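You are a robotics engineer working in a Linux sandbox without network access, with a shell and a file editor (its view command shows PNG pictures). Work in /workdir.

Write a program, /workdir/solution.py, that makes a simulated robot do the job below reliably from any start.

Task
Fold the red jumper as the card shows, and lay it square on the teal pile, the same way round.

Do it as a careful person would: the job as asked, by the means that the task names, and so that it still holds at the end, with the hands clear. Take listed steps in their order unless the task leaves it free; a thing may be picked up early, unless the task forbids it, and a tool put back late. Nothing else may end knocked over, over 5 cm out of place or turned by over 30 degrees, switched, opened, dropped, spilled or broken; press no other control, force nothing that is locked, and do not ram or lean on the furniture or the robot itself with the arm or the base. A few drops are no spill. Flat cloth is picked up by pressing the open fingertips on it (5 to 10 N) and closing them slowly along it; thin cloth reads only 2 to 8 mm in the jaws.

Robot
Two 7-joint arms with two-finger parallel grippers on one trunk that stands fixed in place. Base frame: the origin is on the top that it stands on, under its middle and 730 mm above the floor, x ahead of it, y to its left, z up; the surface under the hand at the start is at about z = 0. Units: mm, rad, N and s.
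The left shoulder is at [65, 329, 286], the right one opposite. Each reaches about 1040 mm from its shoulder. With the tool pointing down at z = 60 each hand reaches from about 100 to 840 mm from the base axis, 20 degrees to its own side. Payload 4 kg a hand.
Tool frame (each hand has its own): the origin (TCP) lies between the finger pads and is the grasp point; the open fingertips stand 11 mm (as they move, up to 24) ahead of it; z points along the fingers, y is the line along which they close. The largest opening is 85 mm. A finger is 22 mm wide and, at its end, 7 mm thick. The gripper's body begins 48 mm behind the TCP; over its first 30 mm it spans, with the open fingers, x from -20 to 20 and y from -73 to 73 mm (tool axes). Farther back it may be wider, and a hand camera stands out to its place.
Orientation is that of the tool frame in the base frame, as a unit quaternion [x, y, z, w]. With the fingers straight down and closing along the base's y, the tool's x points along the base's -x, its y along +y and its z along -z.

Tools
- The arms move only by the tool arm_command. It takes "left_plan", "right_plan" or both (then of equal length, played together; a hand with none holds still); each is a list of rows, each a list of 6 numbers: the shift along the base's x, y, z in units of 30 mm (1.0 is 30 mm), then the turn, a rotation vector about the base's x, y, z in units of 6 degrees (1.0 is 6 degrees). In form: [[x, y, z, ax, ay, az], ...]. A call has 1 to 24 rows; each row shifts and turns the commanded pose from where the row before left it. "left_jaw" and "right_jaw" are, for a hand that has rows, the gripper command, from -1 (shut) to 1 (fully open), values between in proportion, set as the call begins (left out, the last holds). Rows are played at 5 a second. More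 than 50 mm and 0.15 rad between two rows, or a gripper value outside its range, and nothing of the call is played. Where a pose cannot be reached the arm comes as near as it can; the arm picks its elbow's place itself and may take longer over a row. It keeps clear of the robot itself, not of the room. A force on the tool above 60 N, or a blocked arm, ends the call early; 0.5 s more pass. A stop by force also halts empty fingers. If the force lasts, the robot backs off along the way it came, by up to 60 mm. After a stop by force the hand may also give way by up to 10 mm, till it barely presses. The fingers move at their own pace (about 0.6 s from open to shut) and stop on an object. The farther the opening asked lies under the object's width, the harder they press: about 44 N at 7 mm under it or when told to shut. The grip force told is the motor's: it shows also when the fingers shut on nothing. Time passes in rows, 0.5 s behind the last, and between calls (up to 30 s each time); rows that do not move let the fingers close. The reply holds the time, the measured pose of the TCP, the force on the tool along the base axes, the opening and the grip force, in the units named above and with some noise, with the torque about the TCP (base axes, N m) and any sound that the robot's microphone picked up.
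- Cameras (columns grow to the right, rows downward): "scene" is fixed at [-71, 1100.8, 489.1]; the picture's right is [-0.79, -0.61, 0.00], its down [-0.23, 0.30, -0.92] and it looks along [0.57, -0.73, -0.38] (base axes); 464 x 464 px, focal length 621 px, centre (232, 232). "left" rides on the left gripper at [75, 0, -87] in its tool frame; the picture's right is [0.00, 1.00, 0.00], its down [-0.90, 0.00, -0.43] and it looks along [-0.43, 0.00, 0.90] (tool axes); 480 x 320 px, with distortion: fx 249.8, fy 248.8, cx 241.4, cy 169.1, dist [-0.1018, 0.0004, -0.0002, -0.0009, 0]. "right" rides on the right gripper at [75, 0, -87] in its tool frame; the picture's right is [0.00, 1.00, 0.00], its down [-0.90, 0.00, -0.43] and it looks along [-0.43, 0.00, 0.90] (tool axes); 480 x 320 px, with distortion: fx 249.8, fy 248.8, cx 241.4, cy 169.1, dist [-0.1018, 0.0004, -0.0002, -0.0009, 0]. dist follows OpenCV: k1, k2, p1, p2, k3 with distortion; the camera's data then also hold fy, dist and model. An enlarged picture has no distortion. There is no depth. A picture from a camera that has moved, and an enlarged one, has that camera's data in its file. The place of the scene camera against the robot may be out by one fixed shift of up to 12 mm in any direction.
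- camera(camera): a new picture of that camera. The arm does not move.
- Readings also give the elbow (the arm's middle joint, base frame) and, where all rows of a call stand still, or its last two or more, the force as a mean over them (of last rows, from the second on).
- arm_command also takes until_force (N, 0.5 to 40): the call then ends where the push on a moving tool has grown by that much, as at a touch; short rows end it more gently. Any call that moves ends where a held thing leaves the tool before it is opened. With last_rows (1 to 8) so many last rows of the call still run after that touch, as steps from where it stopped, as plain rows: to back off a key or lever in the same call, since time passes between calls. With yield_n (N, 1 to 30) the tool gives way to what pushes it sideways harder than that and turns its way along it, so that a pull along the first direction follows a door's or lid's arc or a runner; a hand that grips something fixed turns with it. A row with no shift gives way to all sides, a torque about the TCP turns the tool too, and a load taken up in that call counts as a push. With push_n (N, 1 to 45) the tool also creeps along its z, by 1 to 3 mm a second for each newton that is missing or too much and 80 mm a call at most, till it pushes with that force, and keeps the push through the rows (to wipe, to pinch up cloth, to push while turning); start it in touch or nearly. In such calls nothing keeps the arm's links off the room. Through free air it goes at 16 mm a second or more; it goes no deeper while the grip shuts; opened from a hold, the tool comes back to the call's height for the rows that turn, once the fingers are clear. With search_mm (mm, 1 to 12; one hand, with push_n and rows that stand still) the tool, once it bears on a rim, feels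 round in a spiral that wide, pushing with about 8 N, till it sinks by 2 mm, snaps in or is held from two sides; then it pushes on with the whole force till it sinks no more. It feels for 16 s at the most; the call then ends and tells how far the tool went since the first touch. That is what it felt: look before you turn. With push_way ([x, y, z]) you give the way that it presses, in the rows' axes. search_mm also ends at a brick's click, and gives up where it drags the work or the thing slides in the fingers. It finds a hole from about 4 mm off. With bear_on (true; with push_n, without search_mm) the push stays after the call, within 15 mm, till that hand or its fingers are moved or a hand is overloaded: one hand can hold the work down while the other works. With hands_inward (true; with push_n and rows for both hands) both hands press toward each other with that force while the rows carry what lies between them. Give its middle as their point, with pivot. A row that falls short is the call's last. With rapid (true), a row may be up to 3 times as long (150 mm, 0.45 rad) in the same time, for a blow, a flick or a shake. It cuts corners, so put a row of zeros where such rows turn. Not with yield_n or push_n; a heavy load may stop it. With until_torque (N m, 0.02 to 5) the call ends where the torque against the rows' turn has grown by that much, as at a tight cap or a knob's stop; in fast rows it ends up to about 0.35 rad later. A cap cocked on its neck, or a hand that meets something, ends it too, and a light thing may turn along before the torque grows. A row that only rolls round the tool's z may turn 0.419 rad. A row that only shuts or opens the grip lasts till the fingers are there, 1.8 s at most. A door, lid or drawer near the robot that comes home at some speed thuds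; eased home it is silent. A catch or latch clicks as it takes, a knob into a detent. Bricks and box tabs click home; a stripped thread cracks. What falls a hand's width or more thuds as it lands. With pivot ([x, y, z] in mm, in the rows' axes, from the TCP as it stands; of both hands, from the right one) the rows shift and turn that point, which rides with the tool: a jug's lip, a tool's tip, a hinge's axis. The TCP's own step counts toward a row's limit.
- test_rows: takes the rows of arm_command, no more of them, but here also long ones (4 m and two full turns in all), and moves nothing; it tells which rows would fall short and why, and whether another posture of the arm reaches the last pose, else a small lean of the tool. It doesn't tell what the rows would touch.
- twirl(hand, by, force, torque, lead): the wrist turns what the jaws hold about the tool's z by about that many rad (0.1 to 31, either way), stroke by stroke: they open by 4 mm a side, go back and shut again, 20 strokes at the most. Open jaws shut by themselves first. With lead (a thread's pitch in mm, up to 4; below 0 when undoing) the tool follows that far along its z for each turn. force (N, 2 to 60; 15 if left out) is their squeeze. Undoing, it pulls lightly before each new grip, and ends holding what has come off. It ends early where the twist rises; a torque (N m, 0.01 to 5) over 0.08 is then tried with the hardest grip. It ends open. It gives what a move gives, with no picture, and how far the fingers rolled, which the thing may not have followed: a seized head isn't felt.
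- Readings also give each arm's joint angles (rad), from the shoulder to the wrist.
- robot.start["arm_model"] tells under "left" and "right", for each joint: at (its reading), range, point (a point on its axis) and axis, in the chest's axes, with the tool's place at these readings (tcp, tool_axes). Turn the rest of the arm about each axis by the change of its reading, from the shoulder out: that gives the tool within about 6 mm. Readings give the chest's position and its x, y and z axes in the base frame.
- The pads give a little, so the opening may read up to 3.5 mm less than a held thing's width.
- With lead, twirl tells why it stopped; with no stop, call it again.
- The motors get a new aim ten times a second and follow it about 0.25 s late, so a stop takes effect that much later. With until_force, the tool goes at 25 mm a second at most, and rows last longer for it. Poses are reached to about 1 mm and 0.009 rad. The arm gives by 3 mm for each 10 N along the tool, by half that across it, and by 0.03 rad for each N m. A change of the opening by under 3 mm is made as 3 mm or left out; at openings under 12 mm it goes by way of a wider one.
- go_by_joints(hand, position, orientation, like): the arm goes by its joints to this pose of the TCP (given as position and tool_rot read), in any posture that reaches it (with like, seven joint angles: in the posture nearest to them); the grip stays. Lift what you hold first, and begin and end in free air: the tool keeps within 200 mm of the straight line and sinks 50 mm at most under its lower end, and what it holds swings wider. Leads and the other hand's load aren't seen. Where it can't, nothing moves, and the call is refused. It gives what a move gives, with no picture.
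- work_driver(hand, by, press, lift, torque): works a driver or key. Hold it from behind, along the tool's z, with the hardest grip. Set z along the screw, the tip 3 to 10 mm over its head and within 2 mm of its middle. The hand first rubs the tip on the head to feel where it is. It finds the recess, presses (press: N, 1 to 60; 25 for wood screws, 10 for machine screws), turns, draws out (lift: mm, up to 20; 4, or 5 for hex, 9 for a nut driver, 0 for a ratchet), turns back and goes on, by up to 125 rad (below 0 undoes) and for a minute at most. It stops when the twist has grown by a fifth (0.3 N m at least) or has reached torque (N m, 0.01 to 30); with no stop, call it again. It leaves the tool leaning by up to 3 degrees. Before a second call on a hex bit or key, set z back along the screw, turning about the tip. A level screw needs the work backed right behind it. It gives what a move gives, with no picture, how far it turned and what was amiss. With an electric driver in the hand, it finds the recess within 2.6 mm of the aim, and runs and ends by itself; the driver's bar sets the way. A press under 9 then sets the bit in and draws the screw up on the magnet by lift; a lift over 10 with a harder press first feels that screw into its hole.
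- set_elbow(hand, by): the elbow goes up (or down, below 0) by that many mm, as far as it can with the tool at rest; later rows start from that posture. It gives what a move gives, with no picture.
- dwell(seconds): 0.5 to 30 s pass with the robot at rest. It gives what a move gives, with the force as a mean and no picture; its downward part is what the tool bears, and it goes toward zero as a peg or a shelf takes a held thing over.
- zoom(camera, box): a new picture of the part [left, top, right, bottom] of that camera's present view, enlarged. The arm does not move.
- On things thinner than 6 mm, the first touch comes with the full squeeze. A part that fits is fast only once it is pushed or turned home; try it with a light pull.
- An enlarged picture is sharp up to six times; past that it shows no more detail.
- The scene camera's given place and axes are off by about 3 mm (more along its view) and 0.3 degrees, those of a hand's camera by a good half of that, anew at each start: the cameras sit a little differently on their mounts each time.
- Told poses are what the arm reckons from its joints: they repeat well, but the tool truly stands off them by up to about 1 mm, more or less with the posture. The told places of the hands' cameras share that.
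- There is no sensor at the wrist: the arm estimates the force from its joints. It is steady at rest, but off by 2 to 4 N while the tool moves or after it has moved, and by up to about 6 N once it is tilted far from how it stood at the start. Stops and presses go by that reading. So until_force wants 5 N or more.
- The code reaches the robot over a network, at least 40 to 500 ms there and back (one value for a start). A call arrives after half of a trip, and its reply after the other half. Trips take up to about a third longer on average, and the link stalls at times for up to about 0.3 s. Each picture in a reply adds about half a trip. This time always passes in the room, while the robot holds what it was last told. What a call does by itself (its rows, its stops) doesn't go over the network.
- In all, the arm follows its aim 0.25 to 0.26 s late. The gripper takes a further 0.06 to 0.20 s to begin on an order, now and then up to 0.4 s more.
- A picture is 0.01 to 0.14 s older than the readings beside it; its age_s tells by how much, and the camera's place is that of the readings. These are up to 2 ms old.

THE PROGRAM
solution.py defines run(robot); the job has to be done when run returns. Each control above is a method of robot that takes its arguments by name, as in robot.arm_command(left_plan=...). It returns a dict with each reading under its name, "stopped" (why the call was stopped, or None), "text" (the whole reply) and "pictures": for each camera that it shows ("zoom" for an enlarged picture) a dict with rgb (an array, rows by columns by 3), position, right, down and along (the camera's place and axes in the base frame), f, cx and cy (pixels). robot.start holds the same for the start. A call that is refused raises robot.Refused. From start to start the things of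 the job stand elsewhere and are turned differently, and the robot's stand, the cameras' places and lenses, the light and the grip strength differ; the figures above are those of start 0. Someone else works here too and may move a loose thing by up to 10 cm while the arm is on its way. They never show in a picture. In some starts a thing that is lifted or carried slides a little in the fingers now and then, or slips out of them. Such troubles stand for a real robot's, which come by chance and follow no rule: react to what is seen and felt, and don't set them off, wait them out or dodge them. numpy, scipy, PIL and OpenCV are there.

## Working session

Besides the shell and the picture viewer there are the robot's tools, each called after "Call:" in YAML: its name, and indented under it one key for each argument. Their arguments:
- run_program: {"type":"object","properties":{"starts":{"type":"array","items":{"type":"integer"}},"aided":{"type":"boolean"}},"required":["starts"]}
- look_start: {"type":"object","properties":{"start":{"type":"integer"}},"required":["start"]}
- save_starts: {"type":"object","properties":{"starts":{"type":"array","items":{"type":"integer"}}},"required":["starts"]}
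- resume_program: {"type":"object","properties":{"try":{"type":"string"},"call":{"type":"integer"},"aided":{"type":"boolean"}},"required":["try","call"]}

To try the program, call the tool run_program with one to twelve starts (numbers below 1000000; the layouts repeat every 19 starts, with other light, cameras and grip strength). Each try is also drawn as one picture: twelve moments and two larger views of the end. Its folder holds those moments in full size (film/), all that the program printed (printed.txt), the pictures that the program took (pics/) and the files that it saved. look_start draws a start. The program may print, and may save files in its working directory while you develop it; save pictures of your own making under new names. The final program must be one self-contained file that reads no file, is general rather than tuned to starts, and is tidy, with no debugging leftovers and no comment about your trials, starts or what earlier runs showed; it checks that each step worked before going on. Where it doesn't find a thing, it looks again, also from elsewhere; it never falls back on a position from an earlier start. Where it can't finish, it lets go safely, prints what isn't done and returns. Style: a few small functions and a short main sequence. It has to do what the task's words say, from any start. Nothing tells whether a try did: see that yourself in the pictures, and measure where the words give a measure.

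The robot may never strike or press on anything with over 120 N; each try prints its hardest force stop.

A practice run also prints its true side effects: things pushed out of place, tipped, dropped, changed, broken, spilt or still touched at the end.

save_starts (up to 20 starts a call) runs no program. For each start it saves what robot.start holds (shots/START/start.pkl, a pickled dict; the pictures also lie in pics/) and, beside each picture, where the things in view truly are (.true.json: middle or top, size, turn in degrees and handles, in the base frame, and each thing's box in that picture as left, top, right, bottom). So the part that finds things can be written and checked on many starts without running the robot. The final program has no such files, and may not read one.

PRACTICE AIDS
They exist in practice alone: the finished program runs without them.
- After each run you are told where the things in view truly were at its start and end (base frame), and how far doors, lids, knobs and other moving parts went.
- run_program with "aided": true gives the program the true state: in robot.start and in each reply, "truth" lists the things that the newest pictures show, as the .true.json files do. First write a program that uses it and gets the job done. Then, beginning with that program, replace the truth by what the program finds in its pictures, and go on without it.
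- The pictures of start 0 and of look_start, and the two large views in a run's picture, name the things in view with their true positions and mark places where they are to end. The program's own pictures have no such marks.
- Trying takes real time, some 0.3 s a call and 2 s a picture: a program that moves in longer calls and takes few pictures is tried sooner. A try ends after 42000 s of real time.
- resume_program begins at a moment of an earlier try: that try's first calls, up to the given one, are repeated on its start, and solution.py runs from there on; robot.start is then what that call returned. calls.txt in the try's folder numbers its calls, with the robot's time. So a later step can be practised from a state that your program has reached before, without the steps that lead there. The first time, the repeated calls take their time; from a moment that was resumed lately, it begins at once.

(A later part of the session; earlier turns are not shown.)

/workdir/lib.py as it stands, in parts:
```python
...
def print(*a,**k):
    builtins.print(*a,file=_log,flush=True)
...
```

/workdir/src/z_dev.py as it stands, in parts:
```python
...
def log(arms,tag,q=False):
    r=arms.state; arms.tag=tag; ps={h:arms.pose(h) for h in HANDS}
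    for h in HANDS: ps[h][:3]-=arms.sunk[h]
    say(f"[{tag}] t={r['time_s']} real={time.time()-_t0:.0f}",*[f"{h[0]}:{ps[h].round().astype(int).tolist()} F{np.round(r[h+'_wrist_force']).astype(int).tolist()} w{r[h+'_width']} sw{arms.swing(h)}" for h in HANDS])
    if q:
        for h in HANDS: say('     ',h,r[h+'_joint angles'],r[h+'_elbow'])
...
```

```bash
cd /workdir && for s in 1340 1344; do d=$(ls -d */039*start$s* | head -1); echo == $d; grep -v "^\[\(down\|look\|laid\)" $d/log.txt | grep -v "elbow\|^      " | cut -c1-220 | head -90; done
```

```text
== runs/039_start1340
variant {'lead': 3, 'shear': 0, 'taut': 2.6, 'drop': 0, 'comb': 20, 'land': 24, 'bite': 36, 'apart': 66, 'corner': 16, 'lag': 11, 'down': -106, 'more': 0, 'roll': -45, 'out_z': 61, 'out_roll': -12, 'line': 12, 'draw_u': 
[heap] t=27.8 real=18 l:[438, 386, 181, 90, 6, 0] F[2, 0, 0] w39.6 sw2 r:[440, 165, 181, -86, 0, 0] F[1, 0, 1] w40.4 sw-4
    tips [446.2 328.9] [460.7 158.2]
[shut] t=45.9 real=148 l:[457, 330, 6, -115, 7, 0] F[0, 1, 5] w4.0 sw1 r:[471, 159, 5, -62, 0, 0] F[-1, 0, 7] w4.0 sw-1
    truth centre=[419, 257, 23] own_corners=[[471, 342, 5], [477, 146, 9], [426, 208, 9], [365, 271, 3]] neck=[488, 257, 1] top_z=86 0.19
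[lift] t=54.3 real=548 l:[324, 347, 200, -7, 0, 0] F[1, 1, -1] w3.6 sw1 r:[323, -49, 200, 19, 0, 0] F[0, 0, 1] w3.6 sw-2
[slack] t=59.0 real=698 l:[146, 362, 325, 90, -32, 0] F[3, 3, -2] w3.6 sw3 r:[146, -253, 325, 90, -32, 0] F[0, 2, 0] w3.6 sw2
[up -0.7 3.1] t=61.6 real=790 l:[145, 389, 325, 90, -33, 0] F[0, -1, -1] w3.6 sw3 r:[146, -281, 325, 90, -33, 0] F[0, 3, 1] w3.6 sw3
[drawn] t=68.6 real=913 l:[358, 366, 12, 70, 0, 0] F[0, 0, 1] w3.6 sw-3 r:[357, -258, 12, 110, 0, 0] F[0, 3, 0] w3.2 sw-6
    truth centre=[272, 47, 6] own_corners=[[321, 365, 16], [361, -234, 27], [216, -113, 1], [221, 200, 1]] neck=[174, 42, 2] top_z=31 0.6
    hem [159.3 158. ] [171.3 -50. ] 318.7
[shut] t=100.6 real=1041 l:[159, 158, 4, 78, 6, 12] F[0, 1, 4] w3.2 sw-6 r:[172, -49, 3, 90, 3, 6] F[0, 3, 8] w4.0 sw8
[flipped] t=115.3 real=1341 l:[509, 171, 8, 90, -9, 0] F[-1, 2, 1] w3.2 sw-38 r:[509, -43, 8, 90, -10, 1] F[0, 0, 0] w4.0 sw-34
    truth centre=[372, 45, 5] own_corners=[[321, 356, 16], [372, -234, 28], [274, -126, 1], [243, 181, 1]] neck=[210, 21, 2] top_z=31 0.85
    spread fault 3.0 220:74/-25 280:248/-149 340:336/-294 ends 206 556
[heap] t=143.9 real=1423 l:[387, 239, 180, 90, 0, 0] F[2, 1, -2] w40.4 sw1 r:[387, 20, 181, -90, 0, 0] F[0, -1, 1] w40.0 sw3
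    tips [355.5 347.8] [526.4 -56. ]
[heap] t=146.4 real=1425 l:[357, 378, 180, 90, 0, 0] F[2, 1, 1] w40.4 sw-1 r:[494, -85, 179, -90, 6, 0] F[-2, -1, 0] w40.0 sw1
    tips [339.2 372.2] [ 362.5 -198.8]
[heap] t=150.6 real=1429 l:[340, 402, 181, 90, 0, 0] F[2, 1, 0] w40.4 sw0 r:[362, -228, 180, -90, 0, 0] F[0, -2, 1] w40.0 sw-4
    tips [339.  372.1] [ 366.6 -251.3]
[heap] t=152.0 real=1431 l:[339, 402, 179, 90, 0, 0] F[4, 0, 0] w40.4 sw0 r:[367, -282, 180, -90, 0, 0] F[-2, 1, 1] w40.0 sw-4
    tips [338.1 372. ] [ 365.5 -250.9]
[shut] t=170.2 real=1489 l:[339, 372, 3, 90, 0, 0] F[2, 2, 6] w6.4 sw-1 r:[365, -250, 4, 90, 0, 0] F[-2, 1, 15] w6.0 sw-14
    truth centre=[372, 45, 4] own_corners=[[333, 359, 1], [368, -236, 27], [274, -126, 1], [243, 181, 1]] neck=[211, 21, 2] top_z=30 0.84
[lift] t=174.5 real=1580 l:[323, 367, 200, 95, 0, 0] F[0, 2, -2] w6.0 sw1 r:[324, -252, 200, 95, 0, 0] F[2, 1, 2] w5.2 sw-1
[slack] t=176.7 real=1632 l:[146, 362, 325, 90, -32, 0] F[1, 2, 0] w5.2 sw3 r:[146, -254, 325, 90, -32, 0] F[1, 0, 0] w5.2 sw17
   TROUBLE arm_command stopped in row 1 (right hand): the arm was blocked (upper arm on something outside); the commanded pose is now the measured one [] [([158.1, 389.1, 345.7], [0.045, -0.073, 0.265, 1.962, 0.122, 1.80
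[up -1.1 1.4] t=179.4 real=1717 l:[145, 389, 325, 90, -32, -1] F[2, 1, 0] w5.2 sw3 r:[146, -277, 323, 89, -32, -1] F[-1, 1, 0] w5.2 sw20
   TROUBLE arm_command stopped in row 1 (right hand): the arm was blocked (upper arm on something outside); the commanded pose is now the measured one [] [([159.1, 388.6, 345.6], [0.047, -0.073, 0.264, 1.96, 0.122, 1.808
[up -1.1 0.9] t=181.9 real=1771 l:[146, 388, 325, 90, -32, -1] F[1, 2, 0] w5.2 sw3 r:[146, -284, 323, 90, -32, -2] F[0, 1, 1] w5.2 sw20
   TROUBLE arm_command stopped in row 1 (right hand): the arm was blocked (upper arm on something outside); the commanded pose is now the measured one [] [([159.4, 388.5, 345.6], [0.049, -0.072, 0.26, 1.96, 0.124, 1.808,
[up -1.1 1.1] t=184.4 real=1818 l:[147, 388, 325, 90, -33, 0] F[0, 2, -2] w5.2 sw3 r:[146, -291, 323, 90, -32, -3] F[2, 2, 2] w5.2 sw20
[up -1.1 3.4] t=187.2 real=1870 l:[146, 388, 324, 90, -32, 0] F[-1, 0, -1] w5.2 sw3 r:[147, -323, 325, 90, -33, -2] F[1, 4, 2] w5.2 sw20
   TROUBLE arm_command stopped in row 2 (right hand): the arm was blocked (upper arm on something outside); the commanded pose is now the measured one [] [([158.7, 385.7, 345.0], [0.052, -0.077, 0.255, 1.965, 0.119, 1.80
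[drawn] t=194.8 real=2011 l:[358, 367, 12, 70, 0, 0] F[0, 1, 1] w4.8 sw-2 r:[358, -304, 12, 110, 0, 0] F[0, 3, 2] w4.8 sw-15
    truth centre=[281, 15, 6] own_corners=[[339, 348, 12], [375, -281, 21], [228, -146, 9], [229, 174, 9]] neck=[182, 13, 10] top_z=27 0.59
    hem [185.3 122. ] [183.3 -94. ] 338.7
[shut] t=227.3 real=2111 l:[185, 121, 4, 79, 5, 4] F[-2, 0, 10] w3.2 sw-1 r:[185, -93, 2, 90, 4, 0] F[0, 2, 6] w6.4 sw15
[flipped] t=243.1 real=2391 l:[530, 123, 9, 90, -8, 0] F[-1, 1, 1] w3.2 sw-33 r:[529, -98, 9, 90, -8, 0] F[0, 2, 2] w4.0 sw-43
    truth centre=[413, 14, 8] own_corners=[[337, 328, 12], [383, -273, 16], [401, -129, 12], [392, 157, 11]] neck=[374, 4, 12] top_z=34 0.55
    spread fault 34.0 340:334/-320 ends 316 574
[heap] t=270.9 real=2453 l:[445, 196, 180, 90, 7, 0] F[1, 1, 0] w40.4 sw0 r:[446, -23, 180, -90, 0, 0] F[0, 0, 2] w40.0 sw2
    tips [358.4 305.7] [ 552.3 -103.5]
[heap] t=273.4 real=2456 l:[359, 336, 180, 90, 0, 0] F[0, -1, 0] w40.4 sw0 r:[494, -133, 179, -90, 6, 0] F[0, 1, 2] w40.0 sw1
    tips [348.9 343.4] [ 358.3 -245. ]
[heap] t=277.4 real=2459 l:[349, 374, 180, 90, 0, 0] F[1, -1, 1] w40.4 sw0 r:[358, -275, 180, -90, 0, 0] F[0, -1, 0] w40.0 sw-3
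    tips [348.6 343.3] [ 358.  -285.2]
[shut] t=295.5 real=2516 l:[349, 343, 3, 90, 0, 0] F[-1, 0, 8] w5.2 sw-2 r:[358, -284, 4, 90, 0, 0] F[-3, 1, 12] w6.0 sw-14
    truth centre=[413, 14, 8] own_corners=[[347, 329, 5], [367, -272, 2], [401, -129, 12], [392, 157, 11]] neck=[374, 4, 12] top_z=34 0.53
[lift] t=300.1 real=2639 l:[322, 353, 201, 95, 0, 0] F[0, 1, -3] w5.2 sw1 r:[323, -269, 200, 95, 0, 0] F[1, 4, 0] w5.2 sw3
[slack] t=302.0 real=2686 l:[146, 363, 325, 90, -32, 0] F[3, 1, 0] w5.2 sw3 r:[146, -254, 325, 90, -32, 0] F[0, -1, 0] w4.8 sw17
   TROUBLE arm_command stopped in row 1 (right hand): the arm was blocked (upper arm on something outside); the commanded pose is now the measured one [] [([159.4, 389.2, 345.4], [0.077, -0.077, 0.283, 1.962, 0.127, 1.80
[up -0.8 0.9] t=304.7 real=2796 l:[147, 389, 325, 90, -32, 0] F[2, 2, 0] w5.2 sw3 r:[146, -279, 323, 89, -33, -1] F[0, 2, -1] w4.8 sw20
   TROUBLE arm_command stopped in row 1 (right hand): the arm was blocked (upper arm on something outside); the commanded pose is now the measured one [] [([159.0, 389.0, 345.3], [0.077, -0.077, 0.283, 1.963, 0.127, 1.80
[up -0.8 0.7] t=307.2 real=2897 l:[146, 389, 325, 90, -32, 0] F[-1, 2, 0] w5.2 sw3 r:[146, -287, 322, 89, -32, -2] F[0, 2, 0] w4.8 sw20
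   TROUBLE arm_command stopped in row 1 (right hand): the arm was blocked (upper arm on something outside); the commanded pose is now the measured one [] [([159.1, 388.6, 345.1], [0.077, -0.077, 0.283, 1.963, 0.126, 1.80
[up -0.8 1.0] t=309.7 real=2973 l:[146, 389, 325, 90, -32, 0] F[1, 2, -1] w5.2 sw3 r:[146, -293, 322, 90, -32, -3] F[1, 2, 0] w4.8 sw20
   TROUBLE arm_command stopped in row 1 (right hand): the arm was blocked (upper arm on something outside); the commanded pose is now the measured one [] [([159.0, 388.7, 345.1], [0.077, -0.077, 0.283, 1.963, 0.126, 1.80
[up -0.8 0.2] t=312.7 real=3080 l:[146, 389, 325, 90, -32, 0] F[1, 2, 1] w5.2 sw3 r:[147, -316, 324, 89, -32, -1] F[-1, 0, 1] w4.8 sw20
   TROUBLE arm_command stopped in row 3 (right hand): the arm was blocked (upper arm on something outside); the commanded pose is now the measured one [] [([159.2, 366.5, 337.5], [0.129, -0.073, 0.241, 1.991, 0.086, 1.78
[drawn] t=321.6 real=3276 l:[358, 365, 12, 70, 0, 0] F[1, 2, 2] w5.2 sw-2 r:[357, -304, 12, 111, 0, 1] F[2, 2, 0] w4.4 sw-15
    truth centre=[275, 15, 8] own_corners=[[345, 336, 20], [364, -281, 8], [233, -147, 5], [233, 176, 9]] neck=[180, 14, 8] top_z=30 0.51
    hem [169.3 120. ] [175.3 -84. ] 326.7
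[shut] t=353.6 real=3372 l:[170, 118, 4, 75, 5, 5] F[-1, 0, 6] w3.6 sw-1 r:[176, -84, 3, 90, 4, 0] F[1, 2, 13] w4.0 sw13
[flipped] t=370.5 real=3739 l:[518, 126, 9, 90, -10, 0] F[-1, 0, 1] w3.2 sw-32 r:[516, -82, 10, 90, -10, 0] F[0, 1, 1] w3.6 sw-44
    truth centre=[419, 21, 9] own_corners=[[380, 324, 20], [369, -265, 6], [414, -130, 6], [369, 165, 11]] neck=[331, 2, 6] top_z=34 0.54
    spread fault 20.0 340:83/-304 ends 316 570
[shut] t=408.7 real=3829 l:[350, 96, 3, 94, 6, -6] F[-2, 2, 5] w1.6 sw-7 r:[362, -79, 1, -86, 6, 6] F[-1, 1, 2] w0.0 sw-7
[shut] t=414.5 real=3895 l:[350, 96, 3, 94, 7, -5] F[-1, 2, 4] w1.6 sw-6 r:[365, -81, 1, -86, 5, 6] F[1, -2, 5] w0.0 sw-8
[shut] t=420.7 real=3964 l:[350, 96, 3, 94, 7, -5] F[-1, 1, 4] w1.6 sw-6 r:[369, -80, 1, -86, 5, 6] F[-4, 0, 8] w0.0 sw-8
<run_path>.Trouble: the fingers did not catch the cloth
    truth centre=[420, 22, 9] own_corners=[[380, 324, 20], [369, -265, 6], [416, -128, 5], [369, 167, 12]] neck=[340, 8, 2] top_z=34 0.52
    smooth fault 97.0 340:84/-303 ends 322 568
[shut] t=450.6 real=4073 l:[357, 99, 3, 93, 6, -5] F[0, 3, 3] w2.0 sw-6 r:[366, -77, 1, -87, 6, 6] F[-1, 2, 1] w0.0 sw-7
[shut] t=456.3 real=4146 l:[357, 99, 3, 93, 6, -5] F[0, 3, 3] w2.0 sw-6 r:[368, -77, 1, -87, 6, 6] F[-1, -1, 6] w0.0 sw-8
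[shut] t=462.5 real=4223 l:[357, 99, 3, 93, 6, -5] F[0, 3, 3] w2.0 sw-6 r:[374, -76, 1, -87, 6, 6] F[-5, 0, 8] w0.0 sw-9
<run_path>.Trouble: the fingers did not catch the cloth
    truth centre=[422, 23, 9] own_corners=[[380, 324, 20], [370, -263, 6], [419, -126, 5], [372, 168, 12]] neck=[344, 11, 2] top_z=33 0.51
    smooth fault 103.0 340:60/-300 ends 328 568
[shut] t=491.4 real=4337 l:[359, 101, 3, 93, 6, -6] F[-1, 2, 5] w1.2 sw-6 r:[367, -75, 2, -87, 5, 7] F[1, 1, 1] w0.0 sw-6
[shut] t=497.2 real=4414 l:[359, 101, 3, 93, 6, -6] F[-1, 2, 5] w1.2 sw-6 r:[369, -74, 1, -87, 6, 6] F[-2, 2, 6] w0.0 sw-7
[shut] t=503.4 real=4482 l:[359, 101, 3, 93, 6, -6] F[-1, 2, 5] w1.2 sw-6 r:[375, -75, 1, -87, 6, 6] F[-2, 0, 7] w0.0 sw-8
<run_path>.Trouble: the fingers did not catch the cloth
    truth centre=[422, 24, 9] own_corners=[[380, 325, 20], [370, -263, 6], [420, -126, 5], [373, 169, 12]] neck=[346, 12, 2] top_z=33 0.5
    smooth fault 103.0 340:54/-300 ends 328 568
[shut] t=533.0 real=4591 l:[359, 102, 3, 92, 6, -6] F[-2, 0, 2] w0.0 sw-6 r:[367, -75, 1, -87, 6, 6] F[-2, 2, 1] w0.0 sw-7
[shut] t=540.4 real=4629 l:[363, 102, 3, 93, 6, -6] F[-1, 2, 6] w1.6 sw-7 r:[370, -74, 1, -87, 6, 6] F[-1, 0, 7] w0.0 sw-8
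[shut] t=546.8 real=4688 l:[363, 102, 3, 93, 6, -6] F[1, 3, 6] w1.6 sw-7 r:[375, -73, 1, -87, 6, 6] F[-3, -1, 8] w0.0 sw-8
<run_path>.Trouble: the fingers did not catch the cloth
== runs/039_start1344
variant {'lead': 3, 'shear': 0, 'taut': 2.6, 'drop': 0, 'comb': 20, 'land': 24, 'bite': 36, 'apart': 66, 'corner': 16, 'lag': 11, 'down': -106, 'more': 0, 'roll': -45, 'out_z': 61, 'out_roll': -12, 'line': 12, 'draw_u': 
[heap] t=28.2 real=18 l:[444, 317, 180, 90, 0, 0] F[1, 0, -1] w39.7 sw9 r:[444, 95, 180, -90, 0, 0] F[0, -1, 2] w40.3 sw-4
    tips [459.8 268.5] [496.9  99.3]
[shut] t=49.4 real=169 l:[470, 270, 4, -108, 0, 0] F[-2, 0, 11] w4.5 sw3 r:[508, 102, 5, -55, 0, 0] F[0, 0, 7] w3.2 sw1
    truth centre=[443, 191, 23] own_corners=[[481, 284, 7], [516, 89, 9], [457, 144, 9], [387, 196, 3]] neck=[511, 201, 2] top_z=87 0.19
[lift] t=53.7 real=370 l:[375, 318, 200, -4, 0, 0] F[0, -1, 1] w3.8 sw-2 r:[375, -74, 200, 23, 0, 0] F[1, -1, -1] w2.9 sw9
[slack] t=63.2 real=751 l:[145, 366, 325, 90, -44, 0] F[-1, -2, 1] w3.8 sw-2 r:[146, -249, 325, 90, -44, 0] F[-1, 3, 0] w2.9 sw-2
[up 2.5 3.6] t=67.0 real=881 l:[146, 392, 325, 90, -44, 0] F[-2, -6, 1] w3.8 sw-3 r:[146, -276, 325, 90, -44, 0] F[0, 6, -1] w2.9 sw-2
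[drawn] t=78.5 real=1111 l:[410, 370, 11, 70, 0, 0] F[-1, -2, 1] w3.8 sw-8 r:[410, -254, 12, 110, 0, 0] F[1, 0, 2] w2.9 sw-9
    truth centre=[347, 38, 6] own_corners=[[387, 361, 14], [423, -239, 16], [320, -129, 1], [303, 181, 1]] neck=[267, 25, 2] top_z=28 0.61
    hem [219.3 150. ] [223.3 -66. ] 398.7
[shut] t=120.5 real=1243 l:[220, 150, 3, 90, 4, 6] F[0, 0, 6] w2.6 sw-2 r:[224, -66, 2, 90, 4, 0] F[0, 0, 9] w2.9 sw12
[flipped] t=133.4 real=1446 l:[595, 156, 9, 90, -6, 0] F[0, -1, 2] w2.6 sw-14 r:[595, -66, 8, 90, -6, 0] F[0, 0, 1] w2.9 sw20
    truth centre=[426, 38, 5] own_corners=[[388, 356, 14], [426, -240, 17], [322, -129, 1], [306, 181, 1]] neck=[265, 26, 2] top_z=31 0.89
    spread fault -13.0 280:85/-67 340:247/-182 ends 262 626
    frame [261.4  29. ] 1.5362322894326996 30:105/-105 55:175/-153 100:256/-262 160:326/-319 220:154/-146 280:142/-139 340:133/-128 ends 1 362
[shut] t=163.2 real=1534 l:[320, 157, 3, 1, 0, -6] F[-1, 1, 12] w3.5 sw3 r:[596, 144, 2, 2, 4, -6] F[0, 0, 4] w2.9 sw1
    truth centre=[426, 14, 6] own_corners=[[386, 275, 13], [426, -240, 17], [322, -129, 1], [307, 91, 21]] neck=[265, 26, 2] top_z=31 0.74
    fold_side left fault -7.0 30:89/-105 55:97/-153 100:177/-262 160:276/-321 220:88/-146 280:84/-140 340:77/-131 ends 1 364
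[shut] t=195.4 real=1669 l:[602, -67, 2, 1, 4, 6] F[-1, 0, 3] w3.2 sw12 r:[328, -94, 3, 1, 0, 6] F[1, -2, 8] w3.2 sw6
    truth centre=[426, 31, 7] own_corners=[[386, 275, 13], [448, -231, 8], [317, -40, 24], [307, 90, 21]] neck=[266, 25, 2] top_z=30 0.63
    fold_side right fault -9.0 30:89/-85 55:98/-93 100:176/-235 160:276/-296 220:88/-91 280:84/-75 340:79/-73 ends 1 367
[shut] t=230.9 real=1862 l:[395, 290, 4, -10, -1, -6] F[-2, -1, 9] w3.2 sw8 r:[374, -252, 155, -45, 0, 0] F[0, -1, 0] w40.0 sw-6
    truth centre=[442, -6, 8] own_corners=[[573, -16, 21], [448, -231, 8], [318, -40, 24], [314, 78, 27]] neck=[266, 25, 2] top_z=34 0.54
    lay_sleeve left fault -34.0 30:89/-84 55:94/-93 100:86/-236 160:89/-296 220:89/-98 280:86/-89 340:78/-77 ends 1 367
[shut] t=271.2 real=2038 l:[375, 359, 156, 45, 0, 0] F[0, 0, 1] w40.0 sw-3 r:[430, -239, 3, 17, -1, 6] F[-1, -1, 6] w3.8 sw-4
    truth centre=[460, 29, 9] own_corners=[[573, -16, 20], [570, 61, 12], [338, -52, 13], [315, 78, 27]] neck=[266, 24, 2] top_z=33 0.46
    lay_sleeve right fault -11.0 30:89/-93 55:94/-113 100:86/-116 160:89/-114 220:90/-103 280:86/-90 340:78/-77 ends 3 367
[shut] t=306.5 real=2287 l:[597, 101, 4, 92, -6, -10] F[1, 0, 3] w3.2 sw-7 r:[604, -23, 4, -89, -4, 10] F[0, -1, 7] w2.6 sw7
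    truth centre=[388, 25, 16] own_corners=[[429, -21, 16], [429, 45, 16], [333, -56, 12], [313, 77, 15]] neck=[266, 25, 2] top_z=48 0.26
    fold_hem fault -31.0 30:90/-94 55:94/-115 100:87/-119 160:89/-116 ends 1 195
[shut] t=350.3 real=2539 l:[323, 76, 6, 92, 8, 0] F[-1, 0, 15] w8.3 sw-2 r:[315, -149, 170, 90, 0, 0] F[0, 0, 1] w40.3 sw1
[shut] t=357.1 real=2687 l:[322, 77, 18, 91, 7, -20] F[0, -1, 0] w7.7 sw12 r:[326, -52, 2, 91, 8, 0] F[0, -1, 9] w2.6 sw0
[lifted] t=362.0 real=2831 l:[401, 80, 237, 92, 4, -12] F[-1, 0, -1] w7.7 sw13 r:[405, -52, 238, 91, 4, 10] F[-1, -1, 1] w2.6 sw10
    truth centre=[419, 23, 161] own_corners=[[425, -27, 125], [424, 41, 117], [410, -47, 223], [405, 83, 227]] neck=[388, 37, 260] top_z=273 0.1
[over] t=369.2 real=3061 l:[228, 751, 215, 58, -7, -10] F[-2, -2, -1] w7.7 sw8 r:[157, 640, 208, 61, -15, 57] F[0, 1, 0] w2.6 sw38
[placed] t=375.4 real=3233 l:[337, 682, 69, 56, -34, 16] F[-2, -1, 2] w7.7 sw4 r:[260, 575, 73, 49, -20, 49] F[0, 1, 0] w2.6 sw44
    truth centre=[253, 687, 73] own_corners=[[202, 648, 76], [223, 720, 78], [250, 586, 52], [331, 687, 61]] neck=[316, 640, 97] top_z=116 0.2
[end] t=386.5 real=3385 l:[312, 597, 300, 90, 20, 12] F[0, 0, 0] w28.5 sw-1 r:[376, 216, 155, 45, 0, 0] F[0, 1, 1] w28.5 sw13
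RESULT u -63 94 v -75 111 box [-77.5 -84.6] [115.5 124.8] neck [109.3   2.5] z52.0 top 97.0 cz 69.0 pile 275.0 647.0 -33
    corners [[-74.0, -63.0], [36.0, -89.0], [111.0, 98.0], [-18.0, 131.0]]
[end] t=398.9 real=3471 l:[313, 597, 299, 90, 20, 12] F[-1, 1, 0] w85.1 sw0 r:[376, 216, 154, 45, 0, 0] F[0, 1, 0] w28.5 sw13
RESULT u -37 98 v -67 122 box [-46.6 -74.5] [115.8 131.5] neck [125.6  14.1] z23.0 top 103.0 cz 66.0 pile 275.0 647.0 -33
    corners [[-45.0, -55.0], [87.0, -63.0], [124.0, 101.0], [-5.0, 133.0]]
    band 44 -20 moved 0 collar 25
[press] t=404.0 real=3488 l:[348, 631, 47, -33, -5, 4] F[-1, 1, 6] w85.8 sw10 r:[376, 216, 154, 45, 0, 0] F[0, 1, 1] w28.5 sw13
[drew] t=405.5 real=3540 l:[329, 603, 46, -32, -5, 3] F[0, 2, 3] w85.1 sw9 r:[376, 216, 154, 45, 0, 0] F[0, 1, 1] w28.5 sw13
[end] t=410.8 real=3612 l:[312, 596, 300, 90, 20, 12] F[-2, 0, -1] w85.1 sw0 r:[376, 216, 154, 45, 0, 0] F[0, 1, 1] w28.5 sw13
RESULT u -37 100 v -68 117 box [-47.6 -75. ] [110.6 131.4] neck [122.4   6.1] z19.0 top 102.0 cz 67.0 pile 275.0 647.0 -33
    corners [[-46.0, -55.0], [61.0, -80.0], [131.0, 90.0], [6.0, 133.0]]
    band 47 -20 moved 0 collar 35
[press] t=415.9 real=3635 l:[355, 639, 46, -33, -5, 4] F[0, 1, 6] w85.8 sw10 r:[376, 216, 154, 45, 0, 0] F[0, 0, 1] w28.5 sw13
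[drew] t=417.6 real=3680 l:[333, 602, 46, -33, -4, 4] F[1, 2, 6] w85.1 sw10 r:[376, 216, 154, 45, 0, 0] F[0, 0, 1] w28.5 sw13
[end] t=422.9 real=3717 l:[312, 597, 301, 90, 20, 12] F[-1, 0, 0] w85.1 sw0 r:[376, 216, 154, 45, 0, 0] F[0, 0, 1] w28.5 sw13
RESULT u -43 98 v -92 81 box [ -68.5 -102.5] [104.9 105.2] neck [108.6 -37.2] z18.0 top 101.0 cz 66.0 pile 275.0 647.0 -33
    corners [[-68.0, -68.0], [34.0, -111.0], [133.0, 42.0], [18.0, 109.0]]
    band 47 -17 moved 0 collar 11
[press] t=428.0 real=3730 l:[342, 617, 45, -33, -5, 3] F[-1, 0, 4] w85.1 sw10 r:[376, 216, 154, 45, 0, 0] F[0, 0, 1] w28.5 sw13
[drew] t=429.2 real=3754 l:[335, 606, 45, -33, -5, 4] F[1, 2, 3] w85.1 sw10 r:[376, 216, 154, 45, 0, 0] F[0, 0, 1] w28.5 sw13
[pat] t=434.0 real=3784 l:[255, 715, 59, -33, -5, 3] F[-1, 0, 0] w48.3 sw9 r:[375, 215, 155, 45, 0, 0] F[0, 0, 1] w28.5 sw13
[pat] t=438.5 real=3800 l:[203, 636, 58, -33, -5, 3] F[-2, 1, 2] w48.3 sw8 r:[375, 215, 155, 45, 0, 0] F[0, 0, 1] w28.5 sw13
[end] t=443.9 real=3826 l:[313, 598, 301, 90, 20, 12] F[-1, 0, 0] w48.3 sw-2 r:[375, 215, 154, 45, 0, 0] F[0, 0, 1] w28.5 sw13
RESULT u -44 94 v -99 69 box [ -78.4 -113.4] [103.   94.6] neck [102.2 -53.2] z16.0 top 95.0 cz 64.0 pile 275.0 647.0 -33
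    corners [[-80.0, -70.0], [50.0, -116.0], [133.0, 26.0], [20.0, 98.0]]
    FINAL red jumper {'name': 'red jumper', 'centre': [290.0, 631.0, 64.0], 'corners': [[170.0, 631.0, 71.0], [254.0, 522.0, 53.0], [401.0, 597.0, 5.0], [344.0, 719.0, 65.0]], 'top_z': 95.0, 'own_corners': [[227.0, 616.0
    FINAL folded teal jumper top {'name': 'folded teal jumper', 'centre': [246.0, 624.0, 38.0], 'size': [184.0, 183.0, 26.0], 'yaw': -137.0, 'tilt': 0, 'foot_top_z': [26.0, 51.0]}
    FINAL folded teal jumper {'name': 'folded teal jumper', 'centre': [259.0, 623.0, 13.0], 'size': [184.0, 183.0, 26.0], 'yaw': -140.0, 'tilt': 0, 'foot_top_z': [-1.0, 27.0]}
misfit 42.0066796826816
Traceback (most recent call last):
  File "solution.py", line 1071, in run
    fold_jumper(arms)
    ~~~~~~~~~~~^^^^^^
  File "solution.py", line 1064, in fold_jumper
    raise Trouble('it does not lie square on the pile')
<run_path>.Trouble: it does not lie square on the pile
```

```bash
cd /workdir && cat > my/tab2.py <<'E'
import glob,re,sys,numpy as np
rows=[]
for run in sorted(glob.glob('/workdir/runs/0[34]*_start*')):
    if run.split('/')[-1][:3] not in sys.argv[1:]: continue
    try: t=open(run+'/log.txt').read()
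    except: continue
    m=re.search(r'frame \[ *(\S+) +(\S+) *\] (\S+) (.*)',t)
    if not m: continue
    o=np.array([float(m[1]),float(m[2])]); a=np.radians(float(m[3])); R=np.array([[np.cos(a),np.sin(a)],[-np.sin(a),np.cos(a)]])
    s=int(run.split('start')[-1])
    W=lambda l,i:{int(u):abs(int((x,y)[i])) for u,x,y in re.findall(r'(\d+):(-?\d+)/(-?\d+)',l)}
    for i,h in enumerate(('left','right')):
        k=1-2*i
        e=re.search(f'lay_sleeve {h} fault (.*)',t); f=re.findall(f'fold_side right fault (.*)',t)
        if not e: continue
        pre=t[:e.start()]
        sh=re.findall(r'\[shut\].*'+h[0]+r':\[(-?\d+), (-?\d+)',pre)[-1]
        st=R@(np.array(sh,float)-o)*[1,k]; rad=np.hypot(*(st-[42,36]))
        tr=re.findall(r'own_corners=(\[\[.*?\]\])',pre)
        if len(tr)<2: continue
        c=[np.array(eval(x),float)[3-i] for x in tr[-2:]]; c=[np.r_[R@(x[:2]-o)*[1,k],x[2]].round().astype(int).tolist() for x in c]
        w0,w1,w2=W(m[4],i),W(f[-1],i),W(e[1],i)
        rows.append((max(w2.get(u,0) for u in (55,100,160)),f'{s:4d} L{s%19:<2d} {h[0]} flat {w0.get(55)},{w0.get(100)},{w0.get(160)} fold {w1.get(30)},{w1.get(55)},{w1.get(100)},{w1.get(160)},{w1.get(220)} start {st.round()} rad {rad:.0f} after {[w2.get(u) for u in (30,55,100,160,220)]} corner {c}'))
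for r in sorted(rows): print(*r)
E
python3 my/tab2.py 034 035 036 038 039
```

```text
78  995 L7  r flat 83,178,255 fold 53,81,155,230,302 start [217. 275.] rad 296 after [53, 67, 78, 67, 103] corner [[100, 156, 1], [130, 16, 8]]
79  889 L15 r flat 160,258,323 fold 78,87,208,280,79 start [172. 263.] rad 261 after [63, 74, 56, 79, 81] corner [[49, 60, 31], [68, 26, 30]]
80 1033 L7  r flat 109,197,288 fold 62,104,167,286,308 start [204. 290.] rad 301 after [61, 69, 80, 67, 90] corner [[90, 155, 1], [115, 33, 19]]
81  923 L11 l flat 172,249,336 fold 80,84,175,281,86 start [145. 260.] rad 247 after [79, 81, 71, 80, 78] corner [[50, 63, 19], [51, 46, 16]]
83  876 L2  l flat 176,250,321 fold 86,95,179,285,84 start [152. 258.] rad 248 after [71, 82, 72, 83, 84] corner [[53, 67, 16], [68, 49, 32]]
83  885 L11 r flat 168,250,300 fold 85,93,219,271,80 start [162. 246.] rad 242 after [79, 83, 54, 78, 77] corner [[48, 64, 18], [63, 18, 23]]
83  928 L16 r flat 173,255,296 fold 90,100,229,271,83 start [155. 245.] rad 238 after [81, 83, 51, 83, 83] corner [[42, 74, 23], [52, 23, 11]]
84  896 L3  r flat 166,251,310 fold 91,94,219,268,86 start [160. 240.] rad 236 after [84, 84, 57, 84, 82] corner [[43, 82, 19], [56, 22, 11]]
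84 1359 L10 l flat 172,253,333 fold 76,88,181,276,75 start [143. 253.] rad 240 after [75, 84, 75, 81, 77] corner [[49, 62, 26], [61, 52, 34]]
85  905 L12 l flat 164,248,334 fold 80,88,183,173,84 start [133. 263.] rad 245 after [80, 83, 71, 85, 82] corner [[48, 60, 23], [52, 44, 18]]
85  930 L18 r flat 175,255,322 fold 84,95,237,285,81 start [157. 261.] rad 252 after [81, 85, 83, 84, 81] corner [[46, 71, 20], [73, 20, 7]]
85 1071 L7  l flat 169,235,320 fold 83,87,173,287,81 start [149. 262.] rad 251 after [81, 85, 76, 81, 81] corner [[52, 58, 13], [58, 46, 33]]
85 1261 L7  l flat 178,240,304 fold 78,91,174,290,79 start [156. 266.] rad 256 after [78, 85, 73, 80, 79] corner [[46, 65, 24], [68, 29, 29]]
85 1299 L7  l flat 167,232,327 fold 71,87,165,271,83 start [145. 250.] rad 238 after [56, 77, 83, 85, 85] corner [[45, 59, 31], [63, 35, 31]]
86  885 L11 l flat 176,259,369 fold 68,84,196,192,84 start [133. 284.] rad 264 after [67, 77, 75, 86, 84] corner [[49, 54, 23], [62, 27, 25]]
86  889 L15 l flat 178,253,325 fold 92,95,187,283,79 start [146. 260.] rad 247 after [85, 86, 74, 79, 77] corner [[50, 65, 16], [54, 50, 25]]
86  905 L12 r flat 171,264,312 fold 86,99,224,280,83 start [169. 257.] rad 255 after [83, 86, 79, 81, 83] corner [[45, 69, 23], [65, 21, 14]]
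86  979 L10 r flat 166,286,300 fold 87,90,244,273,84 start [145. 248.] rad 236 after [83, 86, 62, 85, 84] corner [[42, 54, 23], [48, 34, 12]]
87  880 L6  r flat 165,253,318 fold 80,88,208,276,76 start [164. 253.] rad 249 after [79, 82, 78, 87, 78] corner [[47, 69, 18], [67, 34, 26]]
87  901 L8  l flat 182,250,335 fold 82,92,187,303,86 start [148. 277.] rad 263 after [76, 84, 83, 87, 88] corner [[42, 65, 24], [56, 31, 23]]
87  901 L8  r flat 179,267,325 fold 86,94,208,280,82 start [176. 261.] rad 262 after [84, 87, 55, 87, 84] corner [[45, 55, 14], [60, 18, 13]]
87  923 L11 r flat 149,245,312 fold 83,88,188,271,93 start [162. 247.] rad 242 after [67, 76, 59, 87, 93] corner [[54, 58, 24], [75, 26, 32]]
87  931 L0  r flat 170,278,339 fold 81,91,218,289,81 start [171. 270.] rad 267 after [77, 87, 71, 86, 84] corner [[54, 55, 29], [55, 38, 18]]
87  979 L10 l flat 180,258,353 fold 78,88,182,301,80 start [151. 276.] rad 264 after [78, 87, 82, 87, 78] corner [[49, 66, 24], [63, 74, 38]]
87 1356 L7  l flat 173,234,290 fold 78,88,188,297,74 start [160. 274.] rad 266 after [81, 87, 75, 78, 72] corner [[49, 62, 16], [60, 44, 35]]
88  909 L16 r flat 169,259,308 fold 81,91,213,267,85 start [152. 240.] rad 232 after [81, 86, 58, 88, 87] corner [[48, 68, 20], [56, 32, 21]]
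88  931 L0  l flat 176,249,325 fold 81,91,180,284,86 start [151. 259.] rad 248 after [73, 82, 70, 88, 86] corner [[51, 71, 18], [66, 53, 28]]
88  964 L14 l flat 178,251,336 fold 76,94,176,287,85 start [150. 261.] rad 250 after [77, 85, 86, 88, 85] corner [[47, 69, 26], [68, 67, 44]]
88 1166 L7  l flat 182,231,329 fold 89,114,188,86,81 start [132. 274.] rad 254 after [88, 88, 79, 84, 81] corner [[40, 68, 23], [51, 47, 40]]
88 1299 L7  r flat 161,222,292 fold 85,91,202,269,81 start [182. 250.] rad 256 after [83, 88, 57, 86, 82] corner [[48, 65, 12], [67, 48, 29]]
88 1375 L7  l flat 183,244,343 fold 88,94,171,274,80 start [143. 254.] rad 240 after [87, 88, 75, 85, 82] corner [[48, 63, 29], [55, 39, 34]]
89  880 L6  l flat 180,249,309 fold 84,92,176,249,83 start [132. 250.] rad 233 after [83, 89, 89, 89, 84] corner [[48, 52, 30], [52, 35, 23]]
89  896 L3  l flat 174,261,362 fold 77,93,204,91,86 start [129. 281.] rad 260 after [76, 86, 89, 89, 87] corner [[43, 52, 29], [53, 39, 29]]
89  907 L14 l flat 178,252,321 fold 68,85,155,251,86 start [140. 244.] rad 229 after [67, 84, 87, 89, 86] corner [[55, 62, 28], [60, 60, 29]]
89  907 L14 r flat 161,261,326 fold 84,93,210,283,84 start [177. 264.] rad 265 after [82, 89, 67, 86, 84] corner [[49, 63, 22], [58, 44, 23]]
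89  941 L10 r flat 166,255,286 fold 78,85,229,251,87 start [144. 226.] rad 216 after [77, 83, 58, 89, 89] corner [[47, 58, 24], [56, 32, 29]]
89  944 L13 l flat 173,250,338 fold 88,99,185,259,78 start [130. 263.] rad 244 after [86, 89, 79, 82, 78] corner [[46, 59, 19], [50, 44, 21]]
89  960 L10 r flat 170,288,306 fold 78,91,249,292,86 start [154. 266.] rad 255 after [78, 89, 84, 87, 86] corner [[46, 65, 23], [57, 32, 35]]
90 1242 L7  r flat 160,228,288 fold 97,96,196,246,82 start [155. 221.] rad 216 after [93, 90, 60, 86, 84] corner [[50, 73, 23], [50, 33, 15]]
90 1299 L7  r flat 155,223,290 fold 85,88,194,261,79 start [186. 245.] rad 253 after [83, 90, 76, 84, 85] corner [[65, 70, 17], [72, 51, 29]]
90 1432 L7  l flat 183,249,381 fold 90,98,192,294,78 start [138. 275.] rad 258 after [90, 90, 83, 85, 79] corner [[55, 57, 20], [59, 53, 23]]
91  892 L18 l flat 157,241,332 fold 78,86,184,185,89 start [129. 265.] rad 245 after [76, 83, 75, 91, 90] corner [[52, 58, 23], [59, 30, 14]]
91  892 L18 r flat 165,260,308 fold 85,90,235,285,90 start [158. 260.] rad 252 after [83, 87, 64, 91, 92] corner [[49, 61, 23], [62, 24, 23]]
91  944 L13 r flat 164,249,314 fold 85,93,203,276,88 start [169. 252.] rad 251 after [85, 89, 68, 91, 88] corner [[50, 68, 22], [64, 28, 22]]
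91 1071 L7  r flat 178,255,327 fold 82,90,204,287,78 start [169. 267.] rad 263 after [78, 89, 77, 91, 79] corner [[58, 53, 19], [61, 49, 31]]
91 1261 L7  r flat 176,249,321 fold 89,96,216,269,90 start [157. 244.] rad 238 after [76, 88, 78, 91, 90] corner [[46, 72, 28], [62, 77, 32]]
91 1337 L7  l flat 167,235,326 fold 84,93,172,254,81 start [136. 253.] rad 237 after [83, 91, 88, 85, 83] corner [[49, 57, 27], [51, 52, 23]]
92  914 L2  r flat 192,275,318 fold 88,106,210,290,84 start [176. 275.] rad 274 after [90, 92, 64, 88, 85] corner [[39, 60, 31], [57, 47, 33]]
92  928 L16 l flat 182,303,236 fold 89,95,197,258,87 start [130. 269.] rad 249 after [89, 92, 91, 92, 86] corner [[46, 59, 23], [53, 42, 25]]
92  941 L10 l flat 149,235,360 fold 78,90,160,296,85 start [141. 283.] rad 266 after [77, 84, 84, 92, 78] corner [[65, 62, 26], [69, 47, 17]]
92 1299 L7  l flat 178,241,347 fold 91,105,194,162,83 start [132. 251.] rad 233 after [88, 92, 86, 86, 83] corner [[40, 59, 30], [53, 47, 30]]
92 1432 L7  r flat 162,228,284 fold 93,96,206,260,79 start [178. 239.] rad 244 after [89, 92, 66, 86, 79] corner [[47, 63, 20], [57, 35, 21]]
93  914 L2  l flat 187,256,348 fold 79,101,198,305,88 start [142. 284.] rad 268 after [78, 87, 93, 90, 88] corner [[43, 61, 20], [59, 36, 32]]
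93 1223 L7  l flat 166,228,311 fold 91,95,257,87,86 start [119. 245.] rad 222 after [89, 93, 81, 86, 85] corner [[36, 57, 15], [37, 55, 17]]
93 1356 L7  r flat 166,246,293 fold 87,94,243,264,84 start [141. 243.] rad 230 after [88, 93, 64, 88, 85] corner [[42, 57, 29], [49, 45, 28]]
93 1394 L7  r flat 184,260,316 fold 86,98,244,278,78 start [149. 253.] rad 242 after [86, 88, 61, 93, 83] corner [[43, 66, 22], [62, 19, 23]]
93 1413 L7  r flat 162,230,286 fold 86,93,193,265,87 start [181. 245.] rad 250 after [88, 93, 70, 90, 88] corner [[47, 73, 23], [60, 53, 39]]
94  930 L18 l flat 180,277,308 fold 93,95,190,267,89 start [136. 264.] rad 247 after [93, 94, 93, 90, 89] corner [[45, 52, 20], [47, 41, 14]]
94 1166 L7  r flat 164,231,293 fold 90,97,191,261,90 start [187. 246.] rad 255 after [85, 92, 80, 94, 92] corner [[46, 57, 12], [53, 49, 16]]
94 1337 L7  r flat 162,240,311 fold 93,96,217,243,91 start [141. 224.] rad 212 after [91, 94, 69, 90, 90] corner [[49, 65, 14], [55, 34, 19]]
94 1344 L14 l flat 175,256,326 fold 89,98,176,276,88 start [141. 257.] rad 242 after [89, 94, 86, 89, 89] corner [[47, 60, 21], [54, 48, 27]]
94 1375 L7  r flat 170,236,294 fold 96,100,207,241,83 start [143. 222.] rad 212 after [94, 94, 69, 89, 85] corner [[40, 67, 23], [42, 35, 13]]
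95  876 L2  r flat 186,278,346 fold 89,107,238,286,85 start [155. 261.] rad 252 after [85, 95, 79, 92, 90] corner [[54, 59, 25], [58, 41, 15]]
95  909 L16 l flat 172,250,336 fold 87,95,221,250,85 start [125. 262.] rad 241 after [84, 95, 86, 93, 85] corner [[49, 48, 16], [51, 42, 11]]
95  937 L6  l flat 178,303,150 fold 91,96,241,168,82 start [126. 253.] rad 233 after [91, 95, 88, 86, 82] corner [[43, 52, 14], [43, 46, 9]]
95  960 L10 l flat 166,233,310 fold 89,101,268,88,85 start [117. 245.] rad 223 after [87, 95, 90, 88, 84] corner [[40, 61, 11], [43, 56, 15]]
96  937 L6  r flat 172,321,313 fold 90,95,269,194,96 start [138. 275.] rad 258 after [89, 92, 95, 96, 96] corner [[48, 74, 15], [54, 67, 32]]
96 1090 L7  r flat 174,244,315 fold 92,97,219,296,97 start [170. 275.] rad 271 after [90, 94, 75, 96, 99] corner [[44, 57, 28], [55, 36, 19]]
97  959 L9  l flat 194,262,337 fold 71,102,208,178,103 start [131. 266.] rad 247 after [64, 76, 86, 97, 104] corner [[49, 55, 35], [69, 27, 32]]
97  959 L9  r flat 181,294,328 fold 94,95,192,278,77 start [167. 256.] rad 253 after [94, 97, 72, 89, 81] corner [[55, 54, 23], [58, 38, 18]]
97 1394 L7  l flat 163,220,296 fold 82,94,174,281,97 start [143. 260.] rad 246 after [79, 92, 89, 97, 95] corner [[51, 61, 18], [64, 45, 21]]
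97 1413 L7  l flat 170,235,342 fold 80,94,166,295,97 start [145. 272.] rad 257 after [80, 90, 96, 97, 95] corner [[45, 59, 25], [54, 45, 21]]
98  964 L14 r flat 162,270,324 fold 90,99,207,274,93 start [160. 251.] rad 245 after [89, 98, 83, 96, 93] corner [[45, 58, 23], [47, 47, 14]]
103  995 L7  l flat 70,175,239 fold 45,66,128,192,311 start [219. 288.] rad 307 after [45, 63, 103, 98, 97] corner [[114, 142, 10], [139, 108, 31]]
104 1359 L10 r flat 169,325,152 fold 81,90,286,113,112 start [132. 282.] rad 262 after [80, 86, 74, 104, 111] corner [[55, 58, 27], [74, 21, 15]]
105 1090 L7  l flat 171,240,312 fold 81,98,172,282,97 start [148. 257.] rad 245 after [80, 99, 102, 105, 107] corner [[52, 65, 25], [71, 47, 17]]
108 1223 L7  r flat 158,204,261 fold 95,97,188,254,273 start [206. 247.] rad 268 after [101, 106, 108, 102, 91] corner [[57, 74, 21], [77, 67, 18]]
108 1242 L7  l flat 175,248,354 fold 74,95,201,92,103 start [131. 267.] rad 248 after [78, 92, 108, 99, 117] corner [[39, 63, 25], [75, 112, 40]]
112 1033 L7  l flat 118,221,361 fold 1,70,145,228,103 start [193. 308.] rad 311 after [1, 68, 112, 103, 100] corner [[97, 145, 1], [102, 95, 18]]
116 1344 L14 r flat 153,262,319 fold 85,93,235,296,91 start [161. 272.] rad 265 after [93, 113, 116, 114, 103] corner [[55, 70, 24], [74, 83, 13]]
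155 1109 L7  l flat 65,181,338 fold None,61,109,155,285 start [128. 332.] rad 309 after [None, 61, 109, 155, 286] corner [[139, 139, 1], [139, 139, 1]]
```

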